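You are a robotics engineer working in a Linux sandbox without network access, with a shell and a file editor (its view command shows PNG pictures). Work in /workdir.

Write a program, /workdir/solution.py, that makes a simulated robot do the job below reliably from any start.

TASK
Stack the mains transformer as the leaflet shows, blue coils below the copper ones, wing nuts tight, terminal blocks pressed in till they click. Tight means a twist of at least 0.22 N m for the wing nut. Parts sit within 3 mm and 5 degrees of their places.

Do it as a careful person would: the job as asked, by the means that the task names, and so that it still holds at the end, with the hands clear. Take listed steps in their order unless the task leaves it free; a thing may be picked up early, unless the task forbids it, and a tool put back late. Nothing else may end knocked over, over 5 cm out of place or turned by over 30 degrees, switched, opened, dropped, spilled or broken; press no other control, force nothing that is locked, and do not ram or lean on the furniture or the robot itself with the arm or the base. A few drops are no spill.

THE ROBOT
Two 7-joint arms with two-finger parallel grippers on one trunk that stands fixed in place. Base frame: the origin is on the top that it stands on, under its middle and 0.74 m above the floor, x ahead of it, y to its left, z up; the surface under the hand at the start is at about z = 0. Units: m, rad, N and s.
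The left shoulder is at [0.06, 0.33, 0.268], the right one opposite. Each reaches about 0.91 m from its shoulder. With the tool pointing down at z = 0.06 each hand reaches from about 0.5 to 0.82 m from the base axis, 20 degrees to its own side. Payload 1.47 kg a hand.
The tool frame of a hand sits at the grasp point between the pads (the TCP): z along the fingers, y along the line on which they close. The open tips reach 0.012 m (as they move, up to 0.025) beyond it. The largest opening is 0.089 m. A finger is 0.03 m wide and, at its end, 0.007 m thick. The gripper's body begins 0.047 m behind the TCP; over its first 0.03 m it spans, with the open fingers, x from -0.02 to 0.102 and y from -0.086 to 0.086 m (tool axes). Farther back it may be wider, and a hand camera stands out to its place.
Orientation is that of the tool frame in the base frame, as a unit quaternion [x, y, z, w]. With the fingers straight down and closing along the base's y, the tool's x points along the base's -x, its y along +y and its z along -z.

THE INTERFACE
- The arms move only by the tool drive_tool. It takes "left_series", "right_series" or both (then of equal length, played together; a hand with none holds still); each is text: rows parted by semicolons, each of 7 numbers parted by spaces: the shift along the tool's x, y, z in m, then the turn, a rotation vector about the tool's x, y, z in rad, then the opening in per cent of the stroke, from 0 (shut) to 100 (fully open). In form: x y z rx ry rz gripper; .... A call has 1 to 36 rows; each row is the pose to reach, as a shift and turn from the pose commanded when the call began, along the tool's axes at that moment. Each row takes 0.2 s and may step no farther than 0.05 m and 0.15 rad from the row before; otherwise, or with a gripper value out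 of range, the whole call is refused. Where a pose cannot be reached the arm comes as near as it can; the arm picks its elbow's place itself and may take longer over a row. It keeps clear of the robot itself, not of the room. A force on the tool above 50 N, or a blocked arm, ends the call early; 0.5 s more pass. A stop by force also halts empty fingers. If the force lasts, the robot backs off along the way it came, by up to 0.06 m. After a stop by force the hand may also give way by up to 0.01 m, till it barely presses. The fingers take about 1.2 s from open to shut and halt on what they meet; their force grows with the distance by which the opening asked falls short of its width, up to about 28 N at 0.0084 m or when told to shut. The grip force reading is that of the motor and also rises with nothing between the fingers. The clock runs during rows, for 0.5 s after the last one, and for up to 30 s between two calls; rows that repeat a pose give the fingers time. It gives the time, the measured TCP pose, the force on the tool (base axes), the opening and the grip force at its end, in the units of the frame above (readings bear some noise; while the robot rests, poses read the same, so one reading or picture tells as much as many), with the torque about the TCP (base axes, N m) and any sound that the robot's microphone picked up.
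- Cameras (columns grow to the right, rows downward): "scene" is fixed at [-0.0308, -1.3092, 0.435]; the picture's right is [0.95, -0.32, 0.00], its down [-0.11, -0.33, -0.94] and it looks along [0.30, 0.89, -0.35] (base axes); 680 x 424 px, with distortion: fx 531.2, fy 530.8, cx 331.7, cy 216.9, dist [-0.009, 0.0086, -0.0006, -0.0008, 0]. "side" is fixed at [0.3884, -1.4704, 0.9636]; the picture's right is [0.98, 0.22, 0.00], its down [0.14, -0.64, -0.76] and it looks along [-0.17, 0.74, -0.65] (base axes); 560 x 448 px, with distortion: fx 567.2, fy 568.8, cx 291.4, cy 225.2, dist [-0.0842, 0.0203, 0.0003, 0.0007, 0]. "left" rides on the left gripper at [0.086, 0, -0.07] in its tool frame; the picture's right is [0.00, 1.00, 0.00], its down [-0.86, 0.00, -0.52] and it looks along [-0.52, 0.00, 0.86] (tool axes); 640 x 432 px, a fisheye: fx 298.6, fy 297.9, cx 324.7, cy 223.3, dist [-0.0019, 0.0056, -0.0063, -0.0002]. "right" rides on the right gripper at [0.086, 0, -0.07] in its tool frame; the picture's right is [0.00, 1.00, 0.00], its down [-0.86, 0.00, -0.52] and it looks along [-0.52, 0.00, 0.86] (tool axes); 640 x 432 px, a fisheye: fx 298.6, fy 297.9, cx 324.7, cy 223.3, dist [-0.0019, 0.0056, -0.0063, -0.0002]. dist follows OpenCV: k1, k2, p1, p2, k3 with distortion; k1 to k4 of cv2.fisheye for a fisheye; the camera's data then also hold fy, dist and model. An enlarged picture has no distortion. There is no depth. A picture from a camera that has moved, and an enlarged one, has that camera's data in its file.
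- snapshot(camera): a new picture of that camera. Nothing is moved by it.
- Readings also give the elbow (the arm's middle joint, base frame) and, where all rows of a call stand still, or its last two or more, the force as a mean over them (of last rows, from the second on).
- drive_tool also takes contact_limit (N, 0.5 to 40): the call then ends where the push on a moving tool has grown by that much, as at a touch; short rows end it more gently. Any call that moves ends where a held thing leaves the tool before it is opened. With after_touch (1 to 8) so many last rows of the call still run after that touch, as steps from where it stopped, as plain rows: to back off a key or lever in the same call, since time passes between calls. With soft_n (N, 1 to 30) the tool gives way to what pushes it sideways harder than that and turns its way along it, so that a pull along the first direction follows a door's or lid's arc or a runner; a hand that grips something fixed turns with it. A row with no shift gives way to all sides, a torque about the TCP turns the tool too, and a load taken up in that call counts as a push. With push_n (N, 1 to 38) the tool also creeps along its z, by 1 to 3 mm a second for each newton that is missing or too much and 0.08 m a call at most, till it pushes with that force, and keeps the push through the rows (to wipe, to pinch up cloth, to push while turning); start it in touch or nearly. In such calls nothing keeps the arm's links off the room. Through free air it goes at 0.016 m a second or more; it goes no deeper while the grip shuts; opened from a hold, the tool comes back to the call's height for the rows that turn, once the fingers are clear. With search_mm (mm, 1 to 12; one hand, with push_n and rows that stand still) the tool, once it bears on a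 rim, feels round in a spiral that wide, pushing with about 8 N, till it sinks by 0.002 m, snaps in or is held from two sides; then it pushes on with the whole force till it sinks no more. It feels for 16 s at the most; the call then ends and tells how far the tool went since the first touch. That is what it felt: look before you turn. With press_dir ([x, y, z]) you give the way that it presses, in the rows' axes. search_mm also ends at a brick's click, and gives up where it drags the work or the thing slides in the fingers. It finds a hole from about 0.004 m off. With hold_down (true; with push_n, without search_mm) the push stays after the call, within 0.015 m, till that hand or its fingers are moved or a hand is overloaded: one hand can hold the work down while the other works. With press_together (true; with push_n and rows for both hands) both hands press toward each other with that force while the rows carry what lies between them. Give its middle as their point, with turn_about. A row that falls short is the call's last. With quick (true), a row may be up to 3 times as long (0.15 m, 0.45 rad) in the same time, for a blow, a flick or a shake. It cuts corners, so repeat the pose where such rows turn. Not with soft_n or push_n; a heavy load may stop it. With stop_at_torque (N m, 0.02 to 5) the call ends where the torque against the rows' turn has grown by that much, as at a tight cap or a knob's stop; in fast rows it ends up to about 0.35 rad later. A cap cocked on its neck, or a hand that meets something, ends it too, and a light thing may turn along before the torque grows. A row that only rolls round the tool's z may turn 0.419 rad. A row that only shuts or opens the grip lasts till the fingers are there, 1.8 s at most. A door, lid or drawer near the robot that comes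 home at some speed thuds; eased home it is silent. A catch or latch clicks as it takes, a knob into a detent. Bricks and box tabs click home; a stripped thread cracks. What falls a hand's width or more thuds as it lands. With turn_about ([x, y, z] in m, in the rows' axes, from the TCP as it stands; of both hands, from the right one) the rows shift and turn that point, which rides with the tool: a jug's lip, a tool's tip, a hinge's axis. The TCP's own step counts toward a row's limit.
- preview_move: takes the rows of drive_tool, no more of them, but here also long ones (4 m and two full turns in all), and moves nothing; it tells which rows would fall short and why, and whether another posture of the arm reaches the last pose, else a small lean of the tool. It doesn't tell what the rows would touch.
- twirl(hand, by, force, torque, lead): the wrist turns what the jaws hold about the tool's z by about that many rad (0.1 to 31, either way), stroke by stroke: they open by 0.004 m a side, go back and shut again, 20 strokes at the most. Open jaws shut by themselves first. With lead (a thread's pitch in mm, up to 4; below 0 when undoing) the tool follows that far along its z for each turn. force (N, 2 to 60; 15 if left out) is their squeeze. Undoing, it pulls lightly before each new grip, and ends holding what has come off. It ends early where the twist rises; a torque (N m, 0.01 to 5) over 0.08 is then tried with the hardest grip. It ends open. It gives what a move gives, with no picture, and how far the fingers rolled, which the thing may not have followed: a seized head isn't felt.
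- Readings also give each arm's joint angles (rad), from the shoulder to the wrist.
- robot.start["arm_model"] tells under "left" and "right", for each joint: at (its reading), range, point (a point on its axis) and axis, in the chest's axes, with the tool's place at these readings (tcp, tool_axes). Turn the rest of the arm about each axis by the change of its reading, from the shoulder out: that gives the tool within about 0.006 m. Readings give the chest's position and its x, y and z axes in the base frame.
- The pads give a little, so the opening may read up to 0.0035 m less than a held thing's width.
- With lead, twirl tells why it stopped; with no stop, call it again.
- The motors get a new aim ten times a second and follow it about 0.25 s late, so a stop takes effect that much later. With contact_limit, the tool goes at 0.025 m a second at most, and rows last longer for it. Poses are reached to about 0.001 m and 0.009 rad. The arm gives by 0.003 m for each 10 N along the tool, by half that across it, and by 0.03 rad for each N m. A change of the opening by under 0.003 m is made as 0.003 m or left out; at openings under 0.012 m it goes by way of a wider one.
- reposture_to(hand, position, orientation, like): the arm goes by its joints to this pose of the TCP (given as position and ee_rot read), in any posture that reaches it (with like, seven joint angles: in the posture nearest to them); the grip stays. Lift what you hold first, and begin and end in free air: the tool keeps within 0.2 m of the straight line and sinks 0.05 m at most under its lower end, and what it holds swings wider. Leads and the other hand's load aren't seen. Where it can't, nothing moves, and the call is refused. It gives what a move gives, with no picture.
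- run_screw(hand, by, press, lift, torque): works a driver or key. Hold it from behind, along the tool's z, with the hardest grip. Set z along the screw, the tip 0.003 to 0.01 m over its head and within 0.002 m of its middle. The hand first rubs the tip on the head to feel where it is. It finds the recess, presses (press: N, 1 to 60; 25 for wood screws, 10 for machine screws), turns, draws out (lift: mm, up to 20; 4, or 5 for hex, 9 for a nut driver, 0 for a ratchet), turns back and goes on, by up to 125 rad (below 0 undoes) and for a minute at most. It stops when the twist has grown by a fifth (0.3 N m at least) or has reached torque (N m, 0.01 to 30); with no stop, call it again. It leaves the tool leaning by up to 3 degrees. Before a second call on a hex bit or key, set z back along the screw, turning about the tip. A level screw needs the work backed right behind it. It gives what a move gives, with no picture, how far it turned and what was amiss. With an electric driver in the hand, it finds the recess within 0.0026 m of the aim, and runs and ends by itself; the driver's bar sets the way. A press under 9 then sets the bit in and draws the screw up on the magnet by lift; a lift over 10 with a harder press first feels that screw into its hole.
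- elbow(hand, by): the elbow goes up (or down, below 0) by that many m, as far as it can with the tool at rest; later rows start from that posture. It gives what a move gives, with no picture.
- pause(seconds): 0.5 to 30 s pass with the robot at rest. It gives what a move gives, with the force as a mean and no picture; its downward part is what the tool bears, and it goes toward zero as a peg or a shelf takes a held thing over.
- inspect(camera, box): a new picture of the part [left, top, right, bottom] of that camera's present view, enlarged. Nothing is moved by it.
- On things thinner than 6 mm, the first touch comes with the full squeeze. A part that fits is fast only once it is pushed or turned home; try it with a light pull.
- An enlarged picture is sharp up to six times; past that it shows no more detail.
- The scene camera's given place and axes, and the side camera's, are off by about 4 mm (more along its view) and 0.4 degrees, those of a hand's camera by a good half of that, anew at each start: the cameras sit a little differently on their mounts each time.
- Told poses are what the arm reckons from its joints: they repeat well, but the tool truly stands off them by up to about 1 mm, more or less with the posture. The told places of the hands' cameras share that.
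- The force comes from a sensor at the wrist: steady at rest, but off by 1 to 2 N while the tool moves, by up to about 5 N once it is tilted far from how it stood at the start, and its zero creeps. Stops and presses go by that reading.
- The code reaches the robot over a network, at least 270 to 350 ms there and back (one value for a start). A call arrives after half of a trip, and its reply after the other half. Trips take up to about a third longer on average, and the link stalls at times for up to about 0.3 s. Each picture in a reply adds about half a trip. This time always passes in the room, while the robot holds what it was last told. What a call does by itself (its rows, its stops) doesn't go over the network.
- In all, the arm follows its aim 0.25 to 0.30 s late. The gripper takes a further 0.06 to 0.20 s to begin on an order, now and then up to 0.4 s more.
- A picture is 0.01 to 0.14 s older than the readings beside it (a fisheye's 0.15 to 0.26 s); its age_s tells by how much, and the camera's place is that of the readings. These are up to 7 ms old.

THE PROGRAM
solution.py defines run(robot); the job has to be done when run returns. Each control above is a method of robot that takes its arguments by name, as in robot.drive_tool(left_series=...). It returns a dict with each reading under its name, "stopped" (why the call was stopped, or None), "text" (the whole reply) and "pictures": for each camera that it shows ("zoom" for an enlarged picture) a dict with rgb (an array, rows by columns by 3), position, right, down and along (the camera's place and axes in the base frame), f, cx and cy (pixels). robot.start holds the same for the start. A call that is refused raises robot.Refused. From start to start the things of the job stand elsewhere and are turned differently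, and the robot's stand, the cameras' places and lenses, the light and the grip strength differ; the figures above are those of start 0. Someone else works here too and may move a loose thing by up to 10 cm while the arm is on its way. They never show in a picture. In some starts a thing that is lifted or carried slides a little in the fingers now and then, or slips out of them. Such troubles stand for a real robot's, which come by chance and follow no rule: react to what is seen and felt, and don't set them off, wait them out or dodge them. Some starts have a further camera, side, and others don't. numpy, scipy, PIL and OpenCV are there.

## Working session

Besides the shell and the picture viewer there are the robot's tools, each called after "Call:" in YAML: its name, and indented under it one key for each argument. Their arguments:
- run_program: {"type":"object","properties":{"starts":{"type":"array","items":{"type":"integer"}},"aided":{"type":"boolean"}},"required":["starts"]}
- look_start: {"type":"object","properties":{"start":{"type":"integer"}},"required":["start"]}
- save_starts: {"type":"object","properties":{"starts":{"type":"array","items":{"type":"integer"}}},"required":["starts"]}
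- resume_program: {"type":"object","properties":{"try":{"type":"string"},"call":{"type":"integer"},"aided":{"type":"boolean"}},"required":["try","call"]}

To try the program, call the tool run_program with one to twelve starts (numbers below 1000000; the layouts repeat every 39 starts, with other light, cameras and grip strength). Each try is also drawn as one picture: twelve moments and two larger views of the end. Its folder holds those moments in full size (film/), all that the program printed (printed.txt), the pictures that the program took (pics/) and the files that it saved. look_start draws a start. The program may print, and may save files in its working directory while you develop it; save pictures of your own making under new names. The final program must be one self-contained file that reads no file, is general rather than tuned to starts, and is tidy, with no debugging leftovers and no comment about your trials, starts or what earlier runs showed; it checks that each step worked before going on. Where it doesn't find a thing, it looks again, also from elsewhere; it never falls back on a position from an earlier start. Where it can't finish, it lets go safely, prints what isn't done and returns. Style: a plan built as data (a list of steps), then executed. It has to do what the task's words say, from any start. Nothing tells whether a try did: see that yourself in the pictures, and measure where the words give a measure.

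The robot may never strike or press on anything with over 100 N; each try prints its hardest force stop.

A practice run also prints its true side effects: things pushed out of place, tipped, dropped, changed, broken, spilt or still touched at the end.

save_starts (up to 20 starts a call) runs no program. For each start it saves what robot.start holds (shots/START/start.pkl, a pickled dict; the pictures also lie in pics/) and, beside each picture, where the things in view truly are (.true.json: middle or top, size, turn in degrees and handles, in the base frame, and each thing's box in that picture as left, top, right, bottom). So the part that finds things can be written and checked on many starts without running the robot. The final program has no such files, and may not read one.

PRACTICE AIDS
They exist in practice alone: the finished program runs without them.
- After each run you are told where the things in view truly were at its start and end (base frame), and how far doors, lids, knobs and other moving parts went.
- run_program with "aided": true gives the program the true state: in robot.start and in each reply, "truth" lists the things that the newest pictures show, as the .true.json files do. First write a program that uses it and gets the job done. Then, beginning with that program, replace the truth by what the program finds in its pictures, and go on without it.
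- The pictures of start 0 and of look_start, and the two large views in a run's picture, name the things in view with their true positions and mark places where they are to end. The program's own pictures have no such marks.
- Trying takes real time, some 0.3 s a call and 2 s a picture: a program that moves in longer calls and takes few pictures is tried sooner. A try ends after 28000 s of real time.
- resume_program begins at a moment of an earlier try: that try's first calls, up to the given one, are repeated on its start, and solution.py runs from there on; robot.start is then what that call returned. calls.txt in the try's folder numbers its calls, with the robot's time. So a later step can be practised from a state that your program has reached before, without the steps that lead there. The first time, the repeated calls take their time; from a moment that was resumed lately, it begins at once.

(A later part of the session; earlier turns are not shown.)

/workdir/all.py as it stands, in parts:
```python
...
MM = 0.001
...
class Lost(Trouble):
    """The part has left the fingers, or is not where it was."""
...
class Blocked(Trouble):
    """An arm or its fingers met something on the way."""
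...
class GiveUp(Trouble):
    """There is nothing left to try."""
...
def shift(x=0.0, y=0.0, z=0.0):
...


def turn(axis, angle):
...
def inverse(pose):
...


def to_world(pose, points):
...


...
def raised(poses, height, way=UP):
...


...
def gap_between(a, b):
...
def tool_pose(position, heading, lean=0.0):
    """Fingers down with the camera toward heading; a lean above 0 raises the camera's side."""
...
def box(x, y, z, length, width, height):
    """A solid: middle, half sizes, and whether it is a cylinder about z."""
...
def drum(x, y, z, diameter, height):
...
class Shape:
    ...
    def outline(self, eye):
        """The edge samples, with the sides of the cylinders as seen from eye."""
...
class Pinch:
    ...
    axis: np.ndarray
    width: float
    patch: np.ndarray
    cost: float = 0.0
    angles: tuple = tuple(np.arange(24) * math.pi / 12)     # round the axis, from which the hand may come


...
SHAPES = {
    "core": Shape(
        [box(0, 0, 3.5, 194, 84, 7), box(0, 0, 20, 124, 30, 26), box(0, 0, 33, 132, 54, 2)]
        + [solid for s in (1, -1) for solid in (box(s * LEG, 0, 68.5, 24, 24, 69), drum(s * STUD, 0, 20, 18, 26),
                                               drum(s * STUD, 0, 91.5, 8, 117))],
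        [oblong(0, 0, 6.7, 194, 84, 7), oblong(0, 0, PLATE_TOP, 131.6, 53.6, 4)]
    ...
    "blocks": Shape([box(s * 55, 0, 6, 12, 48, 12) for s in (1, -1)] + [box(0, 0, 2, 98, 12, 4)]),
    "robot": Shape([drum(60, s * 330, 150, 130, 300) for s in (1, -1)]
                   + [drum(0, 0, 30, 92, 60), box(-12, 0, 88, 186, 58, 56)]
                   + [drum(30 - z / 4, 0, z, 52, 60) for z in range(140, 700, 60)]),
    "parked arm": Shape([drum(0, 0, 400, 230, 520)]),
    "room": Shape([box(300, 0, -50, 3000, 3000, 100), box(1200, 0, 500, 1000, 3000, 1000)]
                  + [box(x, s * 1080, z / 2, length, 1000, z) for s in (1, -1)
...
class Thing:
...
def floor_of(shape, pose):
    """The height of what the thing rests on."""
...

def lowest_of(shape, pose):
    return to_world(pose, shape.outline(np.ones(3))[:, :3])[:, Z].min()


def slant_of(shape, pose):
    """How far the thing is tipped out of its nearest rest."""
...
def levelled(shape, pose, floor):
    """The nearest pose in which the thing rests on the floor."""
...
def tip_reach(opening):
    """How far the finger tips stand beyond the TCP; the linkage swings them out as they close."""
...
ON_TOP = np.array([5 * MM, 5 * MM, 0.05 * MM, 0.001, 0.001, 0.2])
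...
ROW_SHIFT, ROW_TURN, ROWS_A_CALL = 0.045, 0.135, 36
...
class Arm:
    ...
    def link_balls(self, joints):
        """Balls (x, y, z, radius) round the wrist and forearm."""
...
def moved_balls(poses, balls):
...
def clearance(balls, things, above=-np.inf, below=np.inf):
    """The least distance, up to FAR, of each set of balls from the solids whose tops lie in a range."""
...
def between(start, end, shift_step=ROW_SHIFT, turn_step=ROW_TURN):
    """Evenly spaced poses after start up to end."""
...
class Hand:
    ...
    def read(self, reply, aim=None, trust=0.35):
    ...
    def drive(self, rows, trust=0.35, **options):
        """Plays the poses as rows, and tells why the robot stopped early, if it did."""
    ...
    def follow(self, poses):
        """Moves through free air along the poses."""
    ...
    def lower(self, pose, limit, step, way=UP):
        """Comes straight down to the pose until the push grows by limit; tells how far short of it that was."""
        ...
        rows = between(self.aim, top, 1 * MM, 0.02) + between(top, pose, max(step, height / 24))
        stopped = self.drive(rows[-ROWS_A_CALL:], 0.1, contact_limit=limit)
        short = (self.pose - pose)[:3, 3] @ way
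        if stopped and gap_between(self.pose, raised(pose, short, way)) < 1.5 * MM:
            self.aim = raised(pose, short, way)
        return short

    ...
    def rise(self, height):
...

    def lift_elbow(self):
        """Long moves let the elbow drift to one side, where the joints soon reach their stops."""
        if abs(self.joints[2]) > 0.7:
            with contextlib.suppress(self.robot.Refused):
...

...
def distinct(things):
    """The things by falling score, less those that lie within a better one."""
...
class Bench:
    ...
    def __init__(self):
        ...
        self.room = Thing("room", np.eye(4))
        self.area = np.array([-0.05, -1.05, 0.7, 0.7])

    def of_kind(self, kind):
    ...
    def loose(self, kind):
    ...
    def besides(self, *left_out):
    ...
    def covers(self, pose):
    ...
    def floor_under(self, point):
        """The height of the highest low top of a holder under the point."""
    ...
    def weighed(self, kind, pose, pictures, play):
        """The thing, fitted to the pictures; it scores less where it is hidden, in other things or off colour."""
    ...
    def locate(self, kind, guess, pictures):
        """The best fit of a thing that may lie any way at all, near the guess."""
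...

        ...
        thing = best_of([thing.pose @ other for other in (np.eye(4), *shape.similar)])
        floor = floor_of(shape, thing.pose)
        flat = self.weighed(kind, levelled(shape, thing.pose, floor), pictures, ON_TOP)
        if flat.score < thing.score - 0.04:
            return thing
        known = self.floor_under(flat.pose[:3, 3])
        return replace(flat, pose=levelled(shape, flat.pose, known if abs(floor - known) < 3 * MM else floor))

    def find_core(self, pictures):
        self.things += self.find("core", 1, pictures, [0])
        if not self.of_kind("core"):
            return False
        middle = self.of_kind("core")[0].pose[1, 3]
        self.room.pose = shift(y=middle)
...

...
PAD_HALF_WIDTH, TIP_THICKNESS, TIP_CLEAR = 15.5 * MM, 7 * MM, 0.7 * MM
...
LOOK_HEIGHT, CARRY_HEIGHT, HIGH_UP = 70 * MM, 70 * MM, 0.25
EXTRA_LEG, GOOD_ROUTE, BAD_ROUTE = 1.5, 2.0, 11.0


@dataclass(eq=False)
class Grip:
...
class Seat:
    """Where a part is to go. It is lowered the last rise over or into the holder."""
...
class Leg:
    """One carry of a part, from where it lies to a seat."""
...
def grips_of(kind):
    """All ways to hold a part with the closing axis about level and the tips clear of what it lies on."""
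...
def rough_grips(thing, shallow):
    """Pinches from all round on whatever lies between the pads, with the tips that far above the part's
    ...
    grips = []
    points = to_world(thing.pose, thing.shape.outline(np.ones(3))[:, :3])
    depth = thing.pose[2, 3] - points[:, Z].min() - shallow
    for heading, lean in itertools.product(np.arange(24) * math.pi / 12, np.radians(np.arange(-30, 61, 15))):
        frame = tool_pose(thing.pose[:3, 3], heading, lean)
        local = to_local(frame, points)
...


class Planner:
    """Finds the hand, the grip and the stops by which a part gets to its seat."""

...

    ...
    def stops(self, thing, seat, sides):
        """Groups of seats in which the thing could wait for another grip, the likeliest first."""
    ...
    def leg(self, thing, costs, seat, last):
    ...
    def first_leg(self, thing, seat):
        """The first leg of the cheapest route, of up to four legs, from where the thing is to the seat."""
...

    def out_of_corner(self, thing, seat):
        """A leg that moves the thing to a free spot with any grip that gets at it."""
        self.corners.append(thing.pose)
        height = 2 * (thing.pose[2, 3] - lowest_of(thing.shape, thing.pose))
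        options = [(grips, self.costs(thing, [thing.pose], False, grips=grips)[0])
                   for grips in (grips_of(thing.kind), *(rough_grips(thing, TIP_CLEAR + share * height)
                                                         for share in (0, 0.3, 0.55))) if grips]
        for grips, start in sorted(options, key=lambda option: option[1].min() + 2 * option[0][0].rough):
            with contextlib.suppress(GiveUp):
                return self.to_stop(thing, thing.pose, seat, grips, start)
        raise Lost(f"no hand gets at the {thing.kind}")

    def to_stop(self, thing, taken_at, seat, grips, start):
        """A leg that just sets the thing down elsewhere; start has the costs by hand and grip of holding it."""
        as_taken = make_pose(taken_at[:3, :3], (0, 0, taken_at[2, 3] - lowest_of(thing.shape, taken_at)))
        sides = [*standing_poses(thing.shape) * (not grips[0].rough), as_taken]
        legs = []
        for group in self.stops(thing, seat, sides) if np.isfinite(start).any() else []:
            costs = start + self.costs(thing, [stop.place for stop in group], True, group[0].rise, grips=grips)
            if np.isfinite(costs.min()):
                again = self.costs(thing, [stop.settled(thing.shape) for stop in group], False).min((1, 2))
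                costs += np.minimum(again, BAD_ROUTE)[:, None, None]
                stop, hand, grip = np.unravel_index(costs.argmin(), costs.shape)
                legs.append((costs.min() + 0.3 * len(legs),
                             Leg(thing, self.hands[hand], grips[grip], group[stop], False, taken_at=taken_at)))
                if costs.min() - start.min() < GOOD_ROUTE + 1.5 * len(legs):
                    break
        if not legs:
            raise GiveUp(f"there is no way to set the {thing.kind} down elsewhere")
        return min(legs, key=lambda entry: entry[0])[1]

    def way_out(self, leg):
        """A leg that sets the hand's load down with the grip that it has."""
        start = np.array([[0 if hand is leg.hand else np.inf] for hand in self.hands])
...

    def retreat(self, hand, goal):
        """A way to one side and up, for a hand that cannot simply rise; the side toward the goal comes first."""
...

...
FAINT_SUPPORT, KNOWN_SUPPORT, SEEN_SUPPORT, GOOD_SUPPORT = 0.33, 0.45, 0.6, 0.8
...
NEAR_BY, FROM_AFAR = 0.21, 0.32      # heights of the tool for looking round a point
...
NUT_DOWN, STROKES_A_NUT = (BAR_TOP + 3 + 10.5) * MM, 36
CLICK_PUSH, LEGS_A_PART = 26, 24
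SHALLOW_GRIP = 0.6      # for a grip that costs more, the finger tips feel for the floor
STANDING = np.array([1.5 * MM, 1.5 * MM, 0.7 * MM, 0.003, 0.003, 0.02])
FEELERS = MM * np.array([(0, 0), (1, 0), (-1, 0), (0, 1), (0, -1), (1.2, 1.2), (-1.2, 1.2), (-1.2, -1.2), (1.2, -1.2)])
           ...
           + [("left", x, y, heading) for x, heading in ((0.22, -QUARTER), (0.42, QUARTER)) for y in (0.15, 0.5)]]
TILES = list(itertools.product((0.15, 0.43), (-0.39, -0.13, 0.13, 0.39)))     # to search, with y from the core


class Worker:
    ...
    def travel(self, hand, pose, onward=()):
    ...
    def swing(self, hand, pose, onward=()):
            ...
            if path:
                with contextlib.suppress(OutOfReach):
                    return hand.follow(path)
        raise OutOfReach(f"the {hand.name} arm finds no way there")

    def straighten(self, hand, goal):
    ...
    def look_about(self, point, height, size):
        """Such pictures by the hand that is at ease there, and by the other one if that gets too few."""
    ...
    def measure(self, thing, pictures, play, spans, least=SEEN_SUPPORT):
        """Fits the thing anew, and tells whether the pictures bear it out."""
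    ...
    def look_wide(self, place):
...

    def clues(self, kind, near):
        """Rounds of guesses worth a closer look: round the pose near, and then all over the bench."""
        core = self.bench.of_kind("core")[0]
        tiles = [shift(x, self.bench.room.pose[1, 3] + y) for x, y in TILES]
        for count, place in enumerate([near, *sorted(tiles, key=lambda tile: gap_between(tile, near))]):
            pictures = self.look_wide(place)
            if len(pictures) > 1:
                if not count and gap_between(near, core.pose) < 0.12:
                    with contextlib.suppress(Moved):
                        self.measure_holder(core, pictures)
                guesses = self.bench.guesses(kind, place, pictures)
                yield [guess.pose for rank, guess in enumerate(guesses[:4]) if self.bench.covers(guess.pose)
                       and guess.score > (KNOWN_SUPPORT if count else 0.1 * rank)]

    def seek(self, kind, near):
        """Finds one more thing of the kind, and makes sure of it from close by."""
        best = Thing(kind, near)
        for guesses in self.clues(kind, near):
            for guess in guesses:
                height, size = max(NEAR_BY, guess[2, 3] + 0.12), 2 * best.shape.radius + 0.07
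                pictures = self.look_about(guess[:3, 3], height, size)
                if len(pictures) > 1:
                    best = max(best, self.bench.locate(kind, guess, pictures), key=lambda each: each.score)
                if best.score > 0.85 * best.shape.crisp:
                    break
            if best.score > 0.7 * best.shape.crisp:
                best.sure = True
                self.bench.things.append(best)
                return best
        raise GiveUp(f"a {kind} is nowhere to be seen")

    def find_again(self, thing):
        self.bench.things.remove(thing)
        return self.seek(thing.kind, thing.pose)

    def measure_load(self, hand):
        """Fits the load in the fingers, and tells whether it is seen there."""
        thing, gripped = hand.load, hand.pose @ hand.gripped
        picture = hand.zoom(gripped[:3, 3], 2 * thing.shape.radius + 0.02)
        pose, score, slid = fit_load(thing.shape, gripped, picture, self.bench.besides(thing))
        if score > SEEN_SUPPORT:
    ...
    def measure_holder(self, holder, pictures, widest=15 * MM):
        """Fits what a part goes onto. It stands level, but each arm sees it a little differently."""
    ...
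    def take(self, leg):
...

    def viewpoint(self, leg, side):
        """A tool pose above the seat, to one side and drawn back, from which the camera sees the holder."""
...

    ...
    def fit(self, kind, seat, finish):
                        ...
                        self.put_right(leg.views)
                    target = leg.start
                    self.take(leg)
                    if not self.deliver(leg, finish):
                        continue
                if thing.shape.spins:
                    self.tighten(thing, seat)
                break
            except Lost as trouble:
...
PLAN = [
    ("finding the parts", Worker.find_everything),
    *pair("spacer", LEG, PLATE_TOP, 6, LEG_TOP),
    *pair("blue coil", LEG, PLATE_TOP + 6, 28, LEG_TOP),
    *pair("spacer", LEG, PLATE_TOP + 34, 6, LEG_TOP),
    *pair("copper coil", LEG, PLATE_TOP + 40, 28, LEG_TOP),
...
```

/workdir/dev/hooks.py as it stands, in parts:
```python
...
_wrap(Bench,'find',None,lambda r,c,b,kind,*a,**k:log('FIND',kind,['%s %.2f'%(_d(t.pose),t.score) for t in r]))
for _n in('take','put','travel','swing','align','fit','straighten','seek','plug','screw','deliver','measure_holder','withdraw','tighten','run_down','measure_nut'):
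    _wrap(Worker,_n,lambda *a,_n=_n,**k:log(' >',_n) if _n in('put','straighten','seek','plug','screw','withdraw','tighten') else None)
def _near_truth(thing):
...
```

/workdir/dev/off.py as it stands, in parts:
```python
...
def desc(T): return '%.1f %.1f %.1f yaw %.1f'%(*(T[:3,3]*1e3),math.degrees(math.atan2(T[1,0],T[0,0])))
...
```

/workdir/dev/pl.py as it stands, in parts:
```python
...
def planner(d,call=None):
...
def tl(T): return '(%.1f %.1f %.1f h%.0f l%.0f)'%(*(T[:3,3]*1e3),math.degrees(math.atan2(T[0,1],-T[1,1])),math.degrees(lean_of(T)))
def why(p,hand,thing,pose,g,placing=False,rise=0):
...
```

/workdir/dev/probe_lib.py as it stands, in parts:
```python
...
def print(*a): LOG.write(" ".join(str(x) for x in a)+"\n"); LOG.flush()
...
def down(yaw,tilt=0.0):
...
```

View /workdir/pics/m1.png

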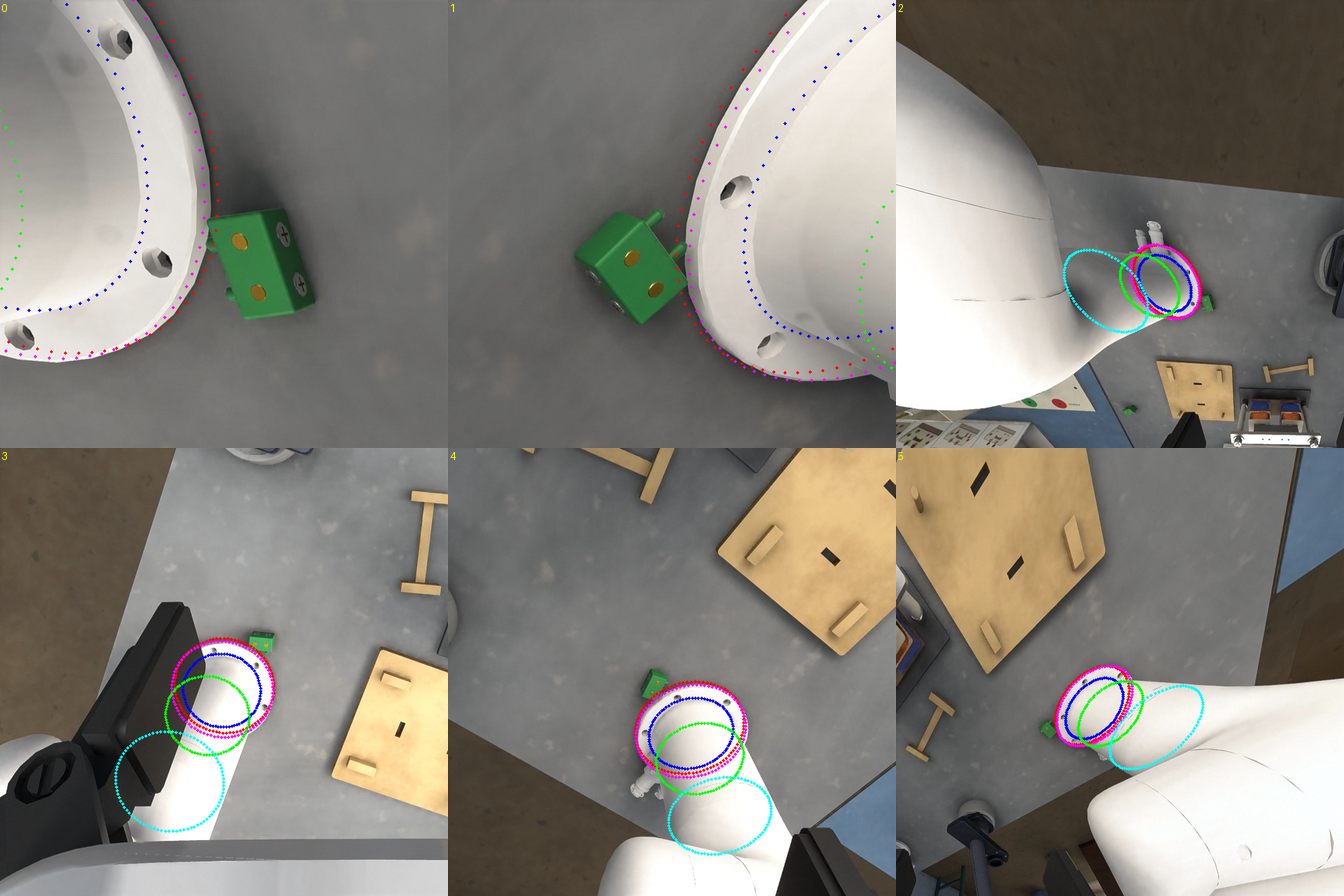

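```bash
cd /workdir && sed -n 1,135p src/b_shapes.py | grep -n "def inner\|def bulk\|def outline\|def half_sizes\|def radius" -A9 | head -80; cat dev/t30.py | head -30
```

```text
110:    def outline(self, eye):
111-        """The edge samples, with the sides of the cylinders as seen from eye."""
112-        samples = [self.edges]
113-        for x, y, low, high, radius in self.rods:
114-            away = np.array([x, y]) - eye[:2] / MM
115-            sine = min(radius / max(np.linalg.norm(away), 1e-6), 0.9)
116-            ahead = unit(away)
117-            across = np.array([-ahead[1], ahead[0]]) * math.sqrt(1 - sine * sine)
118-            for side in (across, -across):
119-                foot = (x, y) + radius * (side - sine * ahead)
exec(open('/workdir/dev/pl.py').read())
def go(d,call,kind,near,x,z,rise,leans=LEANS):
    p,st=planner(d,call);core=p.bench.of_kind('core')[0]
    t=min(p.bench.loose(kind),key=lambda t:np.hypot(*(t.pose[:2,3]-near)));t0=time.time()
    try:
        l=p.first_leg(t,Seat(shift(x*MM,0,z*MM),core,rise*MM,leans));print(d,kind,desc(t.pose),l.hand.name,tl(l.start),tl(l.end),'last' if l.last else 'stop up%.0f'%math.degrees(math.acos(l.seat.place[2,2])),'w%.0f'%(l.grip.width*1e3),'rough'*l.grip.rough,'%.1f'%l.grip.cost,'%.0fs'%(time.time()-t0),flush=True)
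    except Trouble as e: print(d,kind,e,'%.0fs'%(time.time()-t0))
def nut(d,call,near,side=-1): go(d,call,'nut',near,81*side,156.3,4.2,(LEANS[0],math.radians(76)))
if __name__=='__main__':
    import cProfile,pstats
    cProfile.run("nut('039_start1',587,(.163,-.48))",'/tmp/prof');pstats.Stats('/tmp/prof').sort_stats('cumtime').print_stats(14)
```

```bash
cd /workdir && sed -n 72,109p src/b_shapes.py; cat dev/pl.py dev/sub.py; sed -n 30,60p dev/route.py
```

```text
    period: float
    points: np.ndarray


def face(level, period, *pairs):
    """The points are given without their mirror images."""
    points = [(i * x, j * y) for x, y in pairs for i in (1, -1) for j in (1, -1)]
    return Face(level * MM, period, np.array(points, float) * MM)


@dataclass
class Shape:
    solids: list
    edges: list = field(default_factory=list)
    colour: str = "grey"
    face: Face = None
    rests: list = field(default_factory=list)
    rods: list = field(default_factory=list)        # cylinders about z: x, y, low, high, radius
    alike: list = field(default_factory=list)       # turns after which it is the same
    similar: list = field(default_factory=list)     # turns after which it is easily taken for the same
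    marks: list = field(default_factory=list)       # points that tell its sides apart, and whether they are plain
    spins: bool = False                             # whether it fits its seat at any heading
    pinches: list = field(default_factory=list)
    tilts: list = field(default_factory=list)       # poses in which it can be let go, to settle into a rest
    dip: float = 0.0                                # how far the tips may reach below its underside
    least_cover: float = 0.12                       # the least share of those points that holds it
    holder: str = ""                                # what it lies on when it is laid out
    crisp: float = 0.85                             # how much of its outline shows in a good picture

    def __post_init__(self):
        self.solids = np.array(self.solids)
        self.edges = np.vstack([np.zeros((0, 6)), *self.edges])
        corners = abs(self.solids[:, :3]) + self.solids[:, 3:6]
        self.half_sizes, self.radius = corners.max(0), float(np.linalg.norm(corners, axis=1).max())
        shares = np.array(list(itertools.product((-0.6, 0.6), repeat=3)))
        self.inner = (self.solids[:, None, :3] + shares * self.solids[:, None, 3:6]).reshape(-1, 3)
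        self.bulk = np.repeat(self.solids[:, 3:6].prod(1), len(shares))     # what each inner point stands for

exec(open('/workdir/dev/off.py').read())
class OH:
    def __init__(s,name,start):
        s.name=name;s.arm=Arm(start["arm_model"][name], make_pose(np.transpose(start["chest axes"]), start["chest position"]));s.calibrated=True;s.load=None
def planner(d,call=None):
    f=sorted(glob.glob(f'/workdir/runs/{d}/v/state*.pkl'))[-1] if call is None else f'/workdir/runs/{d}/v/state{call:04d}.pkl'
    st=pickle.load(open(f,'rb'));b=Bench();b.things=[]
    for k,p,f,x in st['things']:
        t=Thing(k,p);b.things.append(t)
        if f:b.fitted[t]=f
    for t,f in b.fitted.items(): b.fitted[t]=Seat(f[0],b.of_kind(f[1])[0])
    b.area=st['area'];b.room.pose=st['room']
    return Planner(b,[OH(n,st['start']) for n in('right','left')]),st
def tl(T): return '(%.1f %.1f %.1f h%.0f l%.0f)'%(*(T[:3,3]*1e3),math.degrees(math.atan2(T[0,1],-T[1,1])),math.degrees(lean_of(T)))
def why(p,hand,thing,pose,g,placing=False,rise=0):
    tool=pose@g.tool;j,c=hand.arm.solve(tool[None]);out=[tl(tool),'ik %.1f'%c[0],'up %.1f'%hand.arm.solve(raised(tool,.07)[None])[1][0],np.round(j[0],1)]
    for nm,balls in(('hand',moved_balls(tool,hand_balls(g.width+.012))),('link',hand.arm.link_balls(j)[0])):
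        r=[(o.kind,round(1e3*min(clearance(balls+np.r_[0,0,h,0],[o]) for h in(0,.035,.07)))) for o in p.bench.obstacles(hand,thing)]
        out+=[nm,[x for x in r if x[1]<3]]
    return out
def sub(f,a,b,n=1):
    f=f if '/' in f else __import__('glob').glob(f'/workdir/src/{f}*.py')[0]
    s=open(f).read(); assert a in s,(f,a); open(f,'w').write(s.replace(a,b,n))
def cut(f,a,z,b):
    "replace from the start of a up to (not including) z"
    f=f if '/' in f else __import__('glob').glob(f'/workdir/src/{f}*.py')[0]
    s=open(f).read(); i=s.index(a); j=s.index(z,i+1) if z else len(s); open(f,'w').write(s[:i]+b+s[j:])
        if l.last: res='ok';break
        t.pose=l.seat.settled(S)
        if kind=='nut' and abs(l.seat.place[2,X])<.05 and abs(t.pose[2,X])>.1:
            t.pose=[q for q in similar_poses(S,levelled(S,l.seat.place,0)) if abs(q[2,X])>.1][rng.integers(2)]
    print(res,len(out),head,'|',', '.join(out),'%.0fs'%(time.time()-t0),flush=True)
```

```bash
cd /workdir && cp -r src src_044 && python3 - <<'E'
exec(open('/workdir/dev/sub.py').read())
sub('b','''    "robot": Shape([drum(60, s * 330, 150, 130, 300) for s in (1, -1)]
''','''    "robot": Shape([solid for s in (1, -1) for solid in (drum(60, s * 330, 150, 130, 300), box(0, s * 330, 25, 96, 60, 50))]
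''')
sub('b','''def lowest_of(shape, pose):
    return to_world(pose, shape.outline(np.ones(3))[:, :3])[:, Z].min()
''','''def skin_of(shape, pose):
    """Points all over the outside of the thing."""
    return to_world(pose, shape.outline(np.ones(3))[:, :3])


def lowest_of(shape, pose):
    return skin_of(shape, pose)[:, Z].min()
''')
sub('e','self.area = np.array([-0.05, -1.05, 0.7, 0.7])','self.area = np.array([-0.17, -1.05, 0.7, 0.7])')
cut('e','''        floor = floor_of(shape, thing.pose)
        flat = self.weighed''','    def find_core','''        floor = floor_of(shape, thing.pose)
        flat = self.weighed(kind, levelled(shape, thing.pose, floor), pictures, ON_TOP)
        if flat.score < thing.score - 0.04 and slant_of(shape, thing.pose) * shape.radius > 2.5 * MM:
            return replace(thing, pose=self.grounded(shape, thing.pose))
        return replace(flat, pose=self.grounded(shape, flat.pose), score=max(flat.score, thing.score))

    def grounded(self, shape, pose):
        """The pose, set on the known floor if it is nearly there; pictures tell heights poorly."""
        gap = lowest_of(shape, pose) - self.floor_under(pose[:3, 3])
        return raised(pose, -gap * (abs(gap) < 3.5 * MM))

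''')
sub('f','''    points = to_world(thing.pose, thing.shape.outline(np.ones(3))[:, :3])
    depth = thing.pose[2, 3] - points[:, Z].min() - shallow
    for heading, lean in itertools.product(np.arange(24) * math.pi / 12, np.radians(np.arange(-30, 61, 15))):
''','''    points = skin_of(thing.shape, thing.pose)
    depth = thing.pose[2, 3] - points[:, Z].min() - shallow
    for heading, lean in ALL_ROUND:
''')
sub('f','''EXTRA_LEG, GOOD_ROUTE, BAD_ROUTE = 1.5, 2.0, 11.0
''','''EXTRA_LEG, GOOD_ROUTE, BAD_ROUTE = 1.5, 2.0, 11.0
ALL_ROUND = list(itertools.product(np.arange(24) * math.pi / 12, np.radians(np.arange(-30, 61, 15))))
''')
sub('f','''    width: float
    cost: float
    rough: bool = False ''','''    width: float            # 0 for shut tips that only bear on the part
    cost: float
    rough: bool = False ''')
sub('f','''class Planner:
''','''def touches(thing):
    """Ways for the shut finger tips to bear on top of a part, so as to slide it."""
    middle = to_world(thing.pose, np.average(thing.shape.inner, 0, thing.shape.bulk))
    top = (*middle[:2], skin_of(thing.shape, thing.pose)[:, Z].max())
    tools = [tool_pose(top, heading, lean) @ shift(PAD_HALF_WIDTH * np.sign(lean), 0, -tip_reach(0))
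             for heading, lean in ALL_ROUND]
    return [Grip(inverse(thing.pose) @ tool, 0.0, 0.0, True) for tool in tools]


class Planner:
''')
cut('f','    def out_of_corner','    def to_stop','''    def out_of_corner(self, thing, seat):
        """A leg that gets the thing into the open, by sliding it or with any grip that gets at it."""
        self.corners.append(thing.pose)
        height = 2 * (thing.pose[2, 3] - lowest_of(thing.shape, thing.pose))
        rough = [rough_grips(thing, TIP_CLEAR + share * height) for share in (0, 0.3, 0.55)]
        options = [(grips, self.costs(thing, [thing.pose], False, grips=grips)[0])
                   for grips in (grips_of(thing.kind), touches(thing), *rough) if grips]
        for grips, start in sorted(options, key=lambda option: option[1].min() + 2 * option[0][0].rough):
            with contextlib.suppress(GiveUp):
                if grips[0].width:
                    return self.to_stop(thing, thing.pose, seat, grips, start)
                return self.slide(thing, grips, start)
        raise Lost(f"no hand gets at the {thing.kind}")

    def slide(self, thing, grips, start):
        """A leg that slides the thing to where it can be taken, and pushes nothing else on the way."""
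        skin = np.pad(skin_of(thing.shape, np.eye(4)), ((0, 0), (0, 1)))
        others, floor = [*self.bench.besides(thing), self.bench.room], floor_of(thing.shape, thing.pose) + 1.5 * MM
        tracks = np.array([[shift(*turn(Z, k * math.pi / 8)[:2, X] * way) @ thing.pose for way in np.linspace(0, far, 9)]
                           for k in range(16) for far in (0.035, 0.07)])
        rooms = clearance(moved_balls(tracks, skin), others, above=floor)
        free = (rooms.min(1) > min(rooms[0, 0], 2 * MM) - 0.5 * MM) & [self.bench.covers(end) for end in tracks[:, -1]]
        if free.any() and np.isfinite(start).any():
            middles, ends = tracks[free, 4], tracks[free, -1]
            again = np.minimum(self.costs(thing, ends, False).min((1, 2)), BAD_ROUTE) - rooms[free, -1] / (15 * MM)
            on_the_way = np.maximum(*(self.costs(thing, poses, False, grips=grips) for poses in (middles, ends)))
            costs = start + on_the_way / 2 + again[:, None, None]
            end, hand, grip = np.unravel_index(costs.argmin(), costs.shape)
            if np.isfinite(costs.min()):
                return Leg(thing, self.hands[hand], grips[grip], Seat(ends[end]), False)
        raise GiveUp(f"the {thing.kind} cannot be slid away")

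''')
sub('f','''    def retreat(self, hand, goal):''','''    def forearm_room(self, hand):
        """How far the forearm, held as it is now, would be from all things once the hand has come down."""
        balls = hand.arm.link_balls(hand.joints[None])[0] - (0, 0, LOOK_HEIGHT, 0)
        return clearance(balls, self.bench.besides(hand.load)[1:])

    def retreat(self, hand, goal):''')
sub('d','''    def lift_elbow(self):
        """Long moves let the elbow drift to one side, where the joints soon reach their stops."""
        if abs(self.joints[2]) > 0.7:''','''    def lift_elbow(self, drift=0.7):
        """Long moves let the elbow drift to one side, where it hangs low and the joints soon reach their stops."""
        if abs(self.joints[2]) > drift:''')
sub('d','''        stopped = self.drive(rows[-ROWS_A_CALL:], 0.1, contact_limit=limit)
''','''        stopped = self.drive(rows[-ROWS_A_CALL:], 0.1, contact_limit=limit)
        if "blocked" in str(stopped):
            self.follow([raised(self.aim, 15 * MM, way)])
            raise Blocked(f"the {self.name} arm met something on its way down")
''')
sub('g','''                with contextlib.suppress(OutOfReach):
                    return hand.follow(path)
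''','''                with contextlib.suppress(OutOfReach):
                    hand.follow(path)
                    return hand.lift_elbow(0.3) if self.planner.forearm_room(hand) < 10 * MM else None
''')
sub('g','''TILES = list(itertools.product((0.15, 0.43), (-0.39, -0.13, 0.13, 0.39)))     # to search, with y from the core
''','''TILES = list(itertools.product((-0.05, 0.19, 0.45), (-0.39, -0.13, 0.13, 0.39)))     # to search, with y from the core
''')
cut('g','    def clues','    def find_again','''    def clues(self, kind, near):
        """Rounds of guesses worth a closer look: round the pose near, all over the bench, and the faint ones."""
        bench, faint = self.bench, []
        core = bench.of_kind("core")[0]
        tiles = [shift(x, bench.room.pose[1, 3] + y) for x, y in TILES]
        for count, place in enumerate([near, *sorted(tiles, key=lambda tile: gap_between(tile, near))]):
            pictures = self.look_wide(place)
            if len(pictures) > 1:
                if not count and gap_between(near, core.pose) < 0.12:
                    with contextlib.suppress(Moved):
                        self.measure_holder(core, pictures)
                guesses = [guess for guess in bench.guesses(kind, place, pictures) if bench.covers(guess.pose)]
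                plain = [guess for rank, guess in enumerate(guesses[:4])
                         if guess.score > (KNOWN_SUPPORT if count else 0.1 * rank)]
                faint += guesses[len(plain):]
                yield plain
        yield distinct(faint)[:10]

    def look_closely(self, kind, guess):
        """The best fit of a thing near the guess. What lies beside it may have been knocked, and is fitted anew."""
        shape, bench = SHAPES[kind], self.bench
        pictures = self.look_about(guess[:3, 3], max(NEAR_BY, guess[2, 3] + 0.12), 2 * shape.radius + 0.07)
        if len(pictures) < 2:
            return Thing(kind, guess)
        for other in bench.besides(*bench.fitted):
            if other.kind in TRIFLES and gap_between(other.pose, guess) < shape.radius + other.shape.radius:
                self.measure(other, pictures, ON_TOP, (12 * MM, 12 * MM, 0, 0, 0, 0.7))
        return bench.locate(kind, guess, pictures)

    def seek(self, kind, near):
        """Finds one more thing of the kind, and makes sure of it from close by."""
        best = Thing(kind, near)
        for guesses in self.clues(kind, near):
            for guess in guesses:
                best = max(best, self.look_closely(kind, guess.pose), key=lambda each: each.score)
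                if best.score > 0.85 * best.shape.crisp:
                    break
            if best.score > 0.7 * best.shape.crisp:
                break
        if best.score < FAINT_SUPPORT:
            raise GiveUp(f"a {kind} is nowhere to be seen")
        best.sure = True
        self.bench.things.append(best)
        return best

''')
sub('g','''CLICK_PUSH, LEGS_A_PART = 26, 24
''','''CLICK_PUSH, LEGS_A_PART = 26, 24
TRIFLES = ("nut", "terminal", "washer", "spacer")       # light enough to be knocked aside by a falling part
''')
sub('g','''    def viewpoint(self, leg, side):''','''    def drag(self, leg):
        """Bears on the part with the shut finger tips and slides it along."""
        hand, thing, touch, way = leg.hand, leg.thing, leg.start, (leg.end - leg.start)[:3, 3]
        depth = min(np.ptp(skin_of(thing.shape, thing.pose)[:, Z]) - 1 * MM, 12 * MM)
        hand.asked = 0
        self.travel(hand, raised(touch, LOOK_HEIGHT / 2), [touch, leg.end])
        self.planner.failed.append((hand, touch))
        hand.follow([raised(touch, 10 * MM)])
        if hand.lower(raised(touch, -depth), 2, 1 * MM) > 0.7 * MM:
            hand.drive(between(hand.aim, shift(*way) @ hand.aim, 3 * MM), push_n=4,
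                       press_dir=(-hand.aim[2, :3]).tolist())
            thing.pose = shift(*(hand.pose - touch)[:2, 3]) @ thing.pose
        hand.rise(LOOK_HEIGHT / 2)

    def viewpoint(self, leg, side):''')
sub('g','''                    target = leg.start
                    self.take(leg)
''','''                    target = leg.start
                    if not leg.grip.width:
                        self.drag(leg)
                        thing = self.find_again(thing)
                        continue
                    self.take(leg)
''')
sub('/workdir/dev/hooks.py',"'take','put','travel'","'drag','take','put','travel'")
sub('/workdir/dev/hooks.py',"if _n in('put',","if _n in('drag','put',")
E
cat > /tmp/t4.py <<'E'
exec(open('/workdir/dev/t30.py').read().split("if __name__")[0])
def any_(d,call,kind,near):
    p,st=planner(d,call); p.bench.area[0]=-.17
    n=len([t for t in p.bench.fitted if t.kind==kind]); f=[s for name,s in PLAN if name==kind][n]
    seat=Seat(shift(f.x*MM,0,f.z*MM),p.bench.of_kind(f.holder)[0],f.rise*MM,f.leans)
    t=min(p.bench.loose(kind),key=lambda t:np.hypot(*(t.pose[:2,3]-near[:2])))
    if len(near)>2: t.pose=shift(*near[:2],t.pose[2,3])@turn(Z,math.radians(near[2]))
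    t0=time.time()
    try:
        l=p.first_leg(t,seat);print(d,kind,desc(t.pose),l.hand.name,tl(l.start),tl(l.end),'last' if l.last else 'stop','w%.0f'%(l.grip.width*1e3),'rough'*l.grip.rough,'%.1f'%l.grip.cost,'%.0fs'%(time.time()-t0),flush=True)
    except Trouble as e: print(d,kind,e,'%.0fs'%(time.time()-t0))
if __name__=='__main__':
  any_('044_start22',776,'terminal',(.09,-.24))
  any_('044_start22',854,'terminal',(.09,-.24))
  any_('044_start20',253,'copper coil',(-.089,-.145,160))
  any_('044_start62',610,'nut',(.2,-.37))
  any_('044_start62',625,'nut',(.2,-.37))
  any_('044_start24',493,'nut',(.1,-.03))
  any_('044_start24',688,'nut',(.5,-.26))
  any_('044_start24',849,'nut',(.11,-.14))
E
cp /tmp/t4.py dev/anyleg.py; python3 /tmp/t4.py
```

```text
044_start22 terminal 92.5 -242.3 9.0 yaw 12.7 right (98.8 -242.0 46.5 h180 l45) (98.8 -207.0 46.5 h180 l45) stop w0 rough 0.0 9s
044_start22 terminal no hand can take the terminal as it seems to lie 2s
044_start20 copper coil -89.0 -145.0 14.0 yaw 160.0 right (-92.3 -143.8 26.9 h-20 l15) (327.5 -25.4 100.6 h81 l15) last w50  0.6 0s
044_start62 nut 209.5 -372.6 8.0 yaw -113.4 right (211.6 -373.7 45.1 h-15 l-30) (276.3 -400.5 45.1 h-15 l-30) stop w0 rough 0.0 18s
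044_start62 nut 204.4 -368.7 8.0 yaw -120.8 right (206.3 -370.2 45.0 h-15 l-30) (270.9 -397.0 45.0 h-15 l-30) stop w0 rough 0.0 5s
044_start24 nut 98.1 -25.9 8.0 yaw -176.5 right (109.1 -26.0 29.2 h0 l-15) (274.6 42.0 29.2 h120 l-15) stop w22 rough 2.7 5s
044_start24 nut 499.8 -264.1 8.0 yaw 67.5 right (496.6 -262.8 40.6 h-0 l0) (523.4 -327.5 40.6 h-0 l0) stop w0 rough 0.0 9s
044_start24 nut 114.8 -141.9 8.0 yaw -86.0 left (118.3 -141.7 40.6 h-60 l-0) (183.0 -114.9 40.6 h-60 l-0) stop w0 rough 0.0 12s
```

```bash
cd /workdir && cat > /tmp/t5.py <<'E'
exec(open('/workdir/dev/t30.py').read().split("if __name__")[0])
p,st=planner('044_start22',854)
t=min(p.bench.loose('terminal'),key=lambda t:np.hypot(*(t.pose[:2,3]-(.09,-.24))))
gs=touches(t); c=p.costs(t,[t.pose],False,grips=gs)[0]
print(np.isfinite(c).sum(1),c.min(1))
for g,(h,l) in zip(gs,ALL_ROUND):
    if round(math.degrees(l)) in(45,60,-30) and round(math.degrees(h))%30==0:
        w=why(p,p.hands[0],t,t.pose,g);w2=why(p,p.hands[1],t,t.pose,g)
        print(w[:3],w[5],w[7],'|',w2[1:3],w2[5],w2[7])
E
python3 /tmp/t5.py
```

```text
[0 0] [inf inf]
['(83.4 -251.9 46.9 h0 l-30)', 'ik inf', 'up inf'] [('robot', -18)] [] | ['ik 0.1', 'up 0.1'] [('robot', -18), ('parked arm', -56)] [('parked arm', -20)]
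['(78.1 -251.9 46.2 h0 l45)', 'ik inf', 'up inf'] [('robot', -38)] [('robot', 2)] | ['ik 0.3', 'up 0.3'] [('robot', -38), ('parked arm', -71)] [('robot', -48), ('parked arm', -18)]
['(71.0 -251.9 43.6 h0 l60)', 'ik inf', 'up 0.9'] [('robot', -28)] [] | ['ik 0.4', 'up 0.4'] [('robot', -28), ('parked arm', -61)] [('robot', -41)]
['(83.6 -252.5 46.9 h30 l-30)', 'ik inf', 'up 0.6'] [('robot', -10)] [('robot', 1)] | ['ik 0.2', 'up 0.2'] [('robot', -10), ('parked arm', -43)] []
['(79.0 -255.1 46.2 h30 l45)', 'ik inf', 'up inf'] [('robot', -61)] [] | ['ik 0.8', 'up 0.8'] [('robot', -61), ('parked arm', -95)] [('robot', -17), ('parked arm', -67)]
['(72.8 -258.7 43.6 h30 l60)', 'ik inf', 'up inf'] [('robot', -65)] [('robot', -10)] | ['ik inf', 'up inf'] [('robot', -65), ('parked arm', -81)] [('parked arm', -22)]
['(84.0 -252.9 46.9 h60 l-30)', 'ik inf', 'up 0.5'] [('robot', -12)] [('robot', 2)] | ['ik 0.3', 'up 0.2'] [('robot', -12), ('parked arm', -36)] []
['(81.3 -257.5 46.2 h60 l45)', 'ik inf', 'up inf'] [('robot', -83)] [] | ['ik inf', 'up inf'] [('robot', -83), ('parked arm', -115)] [('robot', -81), ('parked arm', -131)]
['(77.8 -263.6 43.6 h60 l60)', 'ik inf', 'up inf'] [('robot', -75)] [('robot', -9)] | ['ik inf', 'up inf'] [('robot', -75), ('parked arm', -103)] [('robot', -57), ('parked arm', -107)]
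['(84.5 -253.0 46.9 h90 l-30)', 'ik inf', 'up 0.5'] [('robot', -12)] [('robot', 2)] | ['ik 0.8', 'up 0.8'] [('robot', -12), ('parked arm', -37)] [('robot', -1)]
['(84.5 -258.3 46.2 h90 l45)', 'ik inf', 'up inf'] [('robot', -88)] [] | ['ik inf', 'up inf'] [('robot', -88), ('parked arm', -115)] [('robot', -107), ('parked arm', -176)]
['(84.5 -265.4 43.6 h90 l60)', 'ik inf', 'up inf'] [('robot', -76)] [('robot', -9)] | ['ik inf', 'up inf'] [('robot', -76), ('parked arm', -98)] [('robot', -128), ('parked arm', -178)]
['(85.1 -252.9 46.9 h120 l-30)', 'ik inf', 'up inf'] [('robot', -9)] [('robot', 0)] | ['ik 0.3', 'up 0.3'] [('robot', -9), ('parked arm', -44)] []
['(87.8 -257.5 46.2 h120 l45)', 'ik inf', 'up inf'] [('robot', -58)] [] | ['ik inf', 'up inf'] [('robot', -58), ('parked arm', -87)] [('robot', -39), ('parked arm', -89)]
['(91.3 -263.6 43.6 h120 l60)', 'ik inf', 'up inf'] [('robot', -59)] [('robot', -9)] | ['ik inf', 'up inf'] [('robot', -59), ('parked arm', -77)] [('robot', -19), ('parked arm', -69)]
['(85.5 -252.5 46.9 h150 l-30)', 'ik inf', 'up inf'] [('robot', -22)] [] | ['ik 0.2', 'up 0.2'] [('robot', -22), ('parked arm', -59)] [('robot', -7), ('parked arm', -3)]
['(90.1 -255.1 46.2 h150 l45)', 'ik inf', 'up inf'] [('robot', -33)] [('robot', -1)] | ['ik 1.1', 'up 1.1'] [('robot', -33), ('parked arm', -65)] [('parked arm', -22)]
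['(96.3 -258.7 43.6 h150 l60)', 'ik inf', 'up 0.9'] [('robot', -22)] [] | ['ik inf', 'up inf'] [('robot', -22), ('parked arm', -57)] []
['(85.7 -251.9 46.9 h180 l-30)', 'ik inf', 'up inf'] [('robot', -42)] [] | ['ik 0.1', 'up 0.1'] [('robot', -42), ('parked arm', -86)] [('robot', -22), ('parked arm', -43)]
['(91.0 -251.9 46.2 h180 l45)', 'ik inf', 'up 0.7'] [('robot', -8)] [('robot', -1)] | ['ik 0.3', 'up 0.3'] [('robot', -8), ('parked arm', -58)] []
['(98.1 -251.9 43.6 h180 l60)', 'ik inf', 'up inf'] [('robot', 1), ('core', -2), ('bar', -9), ('washer', -5), ('nut', -6)] [] | ['ik 0.3', 'up 0.3'] [('robot', 1), ('core', -2), ('bar', -9), ('washer', -5), ('nut', -6), ('parked arm', -39)] [('core', -2), ('nut', -15)]
['(85.5 -251.3 46.9 h-150 l-30)', 'ik inf', 'up inf'] [('robot', -64)] [('robot', -1)] | ['ik 0.1', 'up 0.1'] [('robot', -64), ('parked arm', -114)] [('robot', -42), ('parked arm', -92)]
['(90.1 -248.7 46.2 h-150 l45)', 'ik inf', 'up inf'] [('robot', -9)] [] | ['ik 0.4', 'up 0.4'] [('robot', -9), ('parked arm', -58)] []
['(96.3 -245.1 43.6 h-150 l60)', 'ik inf', 'up inf'] [('robot', -3), ('core', -15), ('bar', -30), ('copper coil', -6), ('sleeve', -6), ('washer', -17), ('yoke', -22), ('nut', -28)] [] | ['ik 0.6', 'up 0.5'] [('robot', -3), ('core', -15), ('bar', -30), ('copper coil', -6), ('sleeve', -6), ('washer', -17), ('yoke', -22), ('nut', -28), ('parked arm', -26)] []
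['(85.1 -250.9 46.9 h-120 l-30)', 'ik inf', 'up inf'] [('robot', -96)] [] | ['ik 0.6', 'up 0.7'] [('robot', -96), ('parked arm', -147)] [('robot', -90), ('parked arm', -148)]
['(87.8 -246.4 46.2 h-120 l45)', 'ik inf', 'up inf'] [('robot', -9)] [] | ['ik 0.8', 'up 0.6'] [('robot', -9), ('parked arm', -59)] []
['(91.3 -240.2 43.6 h-120 l60)', 'ik inf', 'up inf'] [('robot', 0)] [] | ['ik 1.2', 'up 1.0'] [('robot', 0), ('parked arm', -20)] []
['(84.5 -250.8 46.9 h-90 l-30)', 'ik inf', 'up inf'] [('robot', -92)] [] | ['ik inf', 'up inf'] [('robot', -92), ('parked arm', -140)] [('robot', -86), ('parked arm', -169)]
['(84.5 -245.5 46.2 h-90 l45)', 'ik inf', 'up inf'] [('robot', -9)] [] | ['ik 0.0', 'up 0.0'] [('robot', -9), ('parked arm', -59)] [('robot', -34)]
['(84.5 -238.4 43.6 h-90 l60)', 'ik inf', 'up inf'] [('robot', -23)] [] | ['ik 0.0', 'up 0.0'] [('robot', -23), ('parked arm', -20)] [('robot', -88)]
['(84.0 -250.9 46.9 h-60 l-30)', 'ik inf', 'up inf'] [('robot', -58)] [] | ['ik 0.7', 'up 0.9'] [('robot', -58), ('parked arm', -108)] [('robot', -62), ('parked arm', -112)]
['(81.3 -246.4 46.2 h-60 l45)', 'ik inf', 'up 0.9'] [('robot', -13)] [] | ['ik 0.9', 'up 0.7'] [('robot', -13), ('parked arm', -58)] []
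['(77.8 -240.2 43.6 h-60 l60)', 'ik inf', 'up inf'] [('robot', -55)] [('robot', -21)] | ['ik 1.4', 'up 1.1'] [('robot', -55), ('parked arm', -28)] [('robot', -40)]
['(83.6 -251.3 46.9 h-30 l-30)', 'ik inf', 'up inf'] [('robot', -40)] [] | ['ik 0.0', 'up 0.0'] [('robot', -40), ('parked arm', -82)] [('robot', -10), ('parked arm', -60)]
['(79.0 -248.7 46.2 h-30 l45)', 'ik 0.9', 'up 0.7'] [('robot', -8)] [('robot', -5)] | ['ik 0.5', 'up 0.4'] [('robot', -8), ('parked arm', -58)] [('robot', -40)]
['(72.8 -245.1 43.6 h-30 l60)', 'ik inf', 'up inf'] [('robot', 0)] [] | ['ik 0.6', 'up 0.6'] [('robot', 0), ('parked arm', -42)] [('robot', -79)]
```

```bash
cd /workdir && python3 - <<'E'
exec(open('/workdir/dev/sub.py').read())
cut('b','    "robot": Shape(','    "room": Shape','''    "robot": Shape([solid for s in (1, -1) for solid in (
        drum(60, s * 330, 12, 128, 24), drum(60, s * 330, 40, 118, 80), drum(60, s * 330, 100, 108, 200),
        drum(60, s * 330, 250, 130, 100), box(0, s * 330, 25, 96, 60, 50))]
        + [drum(0, 0, 30, 92, 60), box(-12, 0, 88, 186, 58, 56)]
        + [drum(30 - z / 4, 0, z, 52, 60) for z in range(140, 700, 60)]),
    "parked arm": Shape([drum(0, 0, 200, 150, 60), drum(0, 0, 440, 230, 440)]),
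''')
E
python3 /tmp/t5.py | grep -v "ik inf.*ik inf" | cut -c1-200 | grep "l60\|l45\|^\[[0-9]"; python3 /tmp/t4.py 2>&1 | head -3
```

```text
[0 0] [inf inf]
['(78.1 -251.9 46.2 h0 l45)', 'ik inf', 'up inf'] [('robot', -27)] [('robot', 2)] | ['ik 0.3', 'up 0.3'] [('robot', -27), ('parked arm', -46)] [('robot', -48), ('parked arm', -18)]
['(71.0 -251.9 43.6 h0 l60)', 'ik inf', 'up 0.9'] [('robot', -20)] [] | ['ik 0.4', 'up 0.4'] [('robot', -20), ('parked arm', -41)] [('robot', -41)]
['(79.0 -255.1 46.2 h30 l45)', 'ik inf', 'up inf'] [('robot', -50)] [] | ['ik 0.8', 'up 0.8'] [('robot', -50), ('parked arm', -71)] [('robot', -17), ('parked arm', -67)]
['(90.1 -255.1 46.2 h150 l45)', 'ik inf', 'up inf'] [('robot', -22)] [('robot', -1)] | ['ik 1.1', 'up 1.1'] [('robot', -22), ('parked arm', -46)] [('parked arm', -22)]
['(91.0 -251.9 46.2 h180 l45)', 'ik inf', 'up 0.7'] [('robot', -8)] [('robot', -1)] | ['ik 0.3', 'up 0.3'] [('robot', -8), ('parked arm', -46)] []
['(98.1 -251.9 43.6 h180 l60)', 'ik inf', 'up inf'] [('core', -2), ('bar', -9), ('washer', -5), ('nut', -6)] [] | ['ik 0.3', 'up 0.3'] [('core', -2), ('bar', -9), ('washer', -5), ('nut', -6), ('parked
['(90.1 -248.7 46.2 h-150 l45)', 'ik inf', 'up inf'] [('robot', -9)] [] | ['ik 0.4', 'up 0.4'] [('robot', -9), ('parked arm', -46)] []
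['(96.3 -245.1 43.6 h-150 l60)', 'ik inf', 'up inf'] [('core', -15), ('bar', -30), ('copper coil', -6), ('sleeve', -6), ('washer', -17), ('yoke', -22), ('nut', -28)] [] | ['ik 0.6', 'up 0.5'] [('core'
['(87.8 -246.4 46.2 h-120 l45)', 'ik inf', 'up inf'] [('robot', -9)] [] | ['ik 0.8', 'up 0.6'] [('robot', -9), ('parked arm', -46)] []
['(91.3 -240.2 43.6 h-120 l60)', 'ik inf', 'up inf'] [] [] | ['ik 1.2', 'up 1.0'] [('parked arm', -20)] []
['(84.5 -245.5 46.2 h-90 l45)', 'ik inf', 'up inf'] [('robot', -9)] [] | ['ik 0.0', 'up 0.0'] [('robot', -9), ('parked arm', -46)] [('robot', -34)]
['(84.5 -238.4 43.6 h-90 l60)', 'ik inf', 'up inf'] [('robot', -23)] [] | ['ik 0.0', 'up 0.0'] [('robot', -23), ('parked arm', -20)] [('robot', -88)]
['(81.3 -246.4 46.2 h-60 l45)', 'ik inf', 'up 0.9'] [('robot', -13)] [] | ['ik 0.9', 'up 0.7'] [('robot', -13), ('parked arm', -46)] []
['(77.8 -240.2 43.6 h-60 l60)', 'ik inf', 'up inf'] [('robot', -55)] [('robot', -21)] | ['ik 1.4', 'up 1.1'] [('robot', -55), ('parked arm', -28)] [('robot', -40)]
['(79.0 -248.7 46.2 h-30 l45)', 'ik 0.9', 'up 0.7'] [('robot', -8)] [('robot', -5)] | ['ik 0.5', 'up 0.4'] [('robot', -8), ('parked arm', -46)] [('robot', -40)]
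['(72.8 -245.1 43.6 h-30 l60)', 'ik inf', 'up inf'] [] [] | ['ik 0.6', 'up 0.6'] [('parked arm', -41)] [('robot', -79)]
044_start22 terminal 92.5 -242.3 9.0 yaw 12.7 right (98.8 -242.0 46.5 h180 l45) (98.8 -207.0 46.5 h180 l45) stop w0 rough 0.0 8s
044_start22 terminal no hand can take the terminal as it seems to lie 2s
044_start20 copper coil -89.0 -145.0 14.0 yaw 160.0 right (-92.3 -143.8 26.9 h-20 l15) (327.5 -25.4 100.6 h81 l15) last w50  0.6 0s
```

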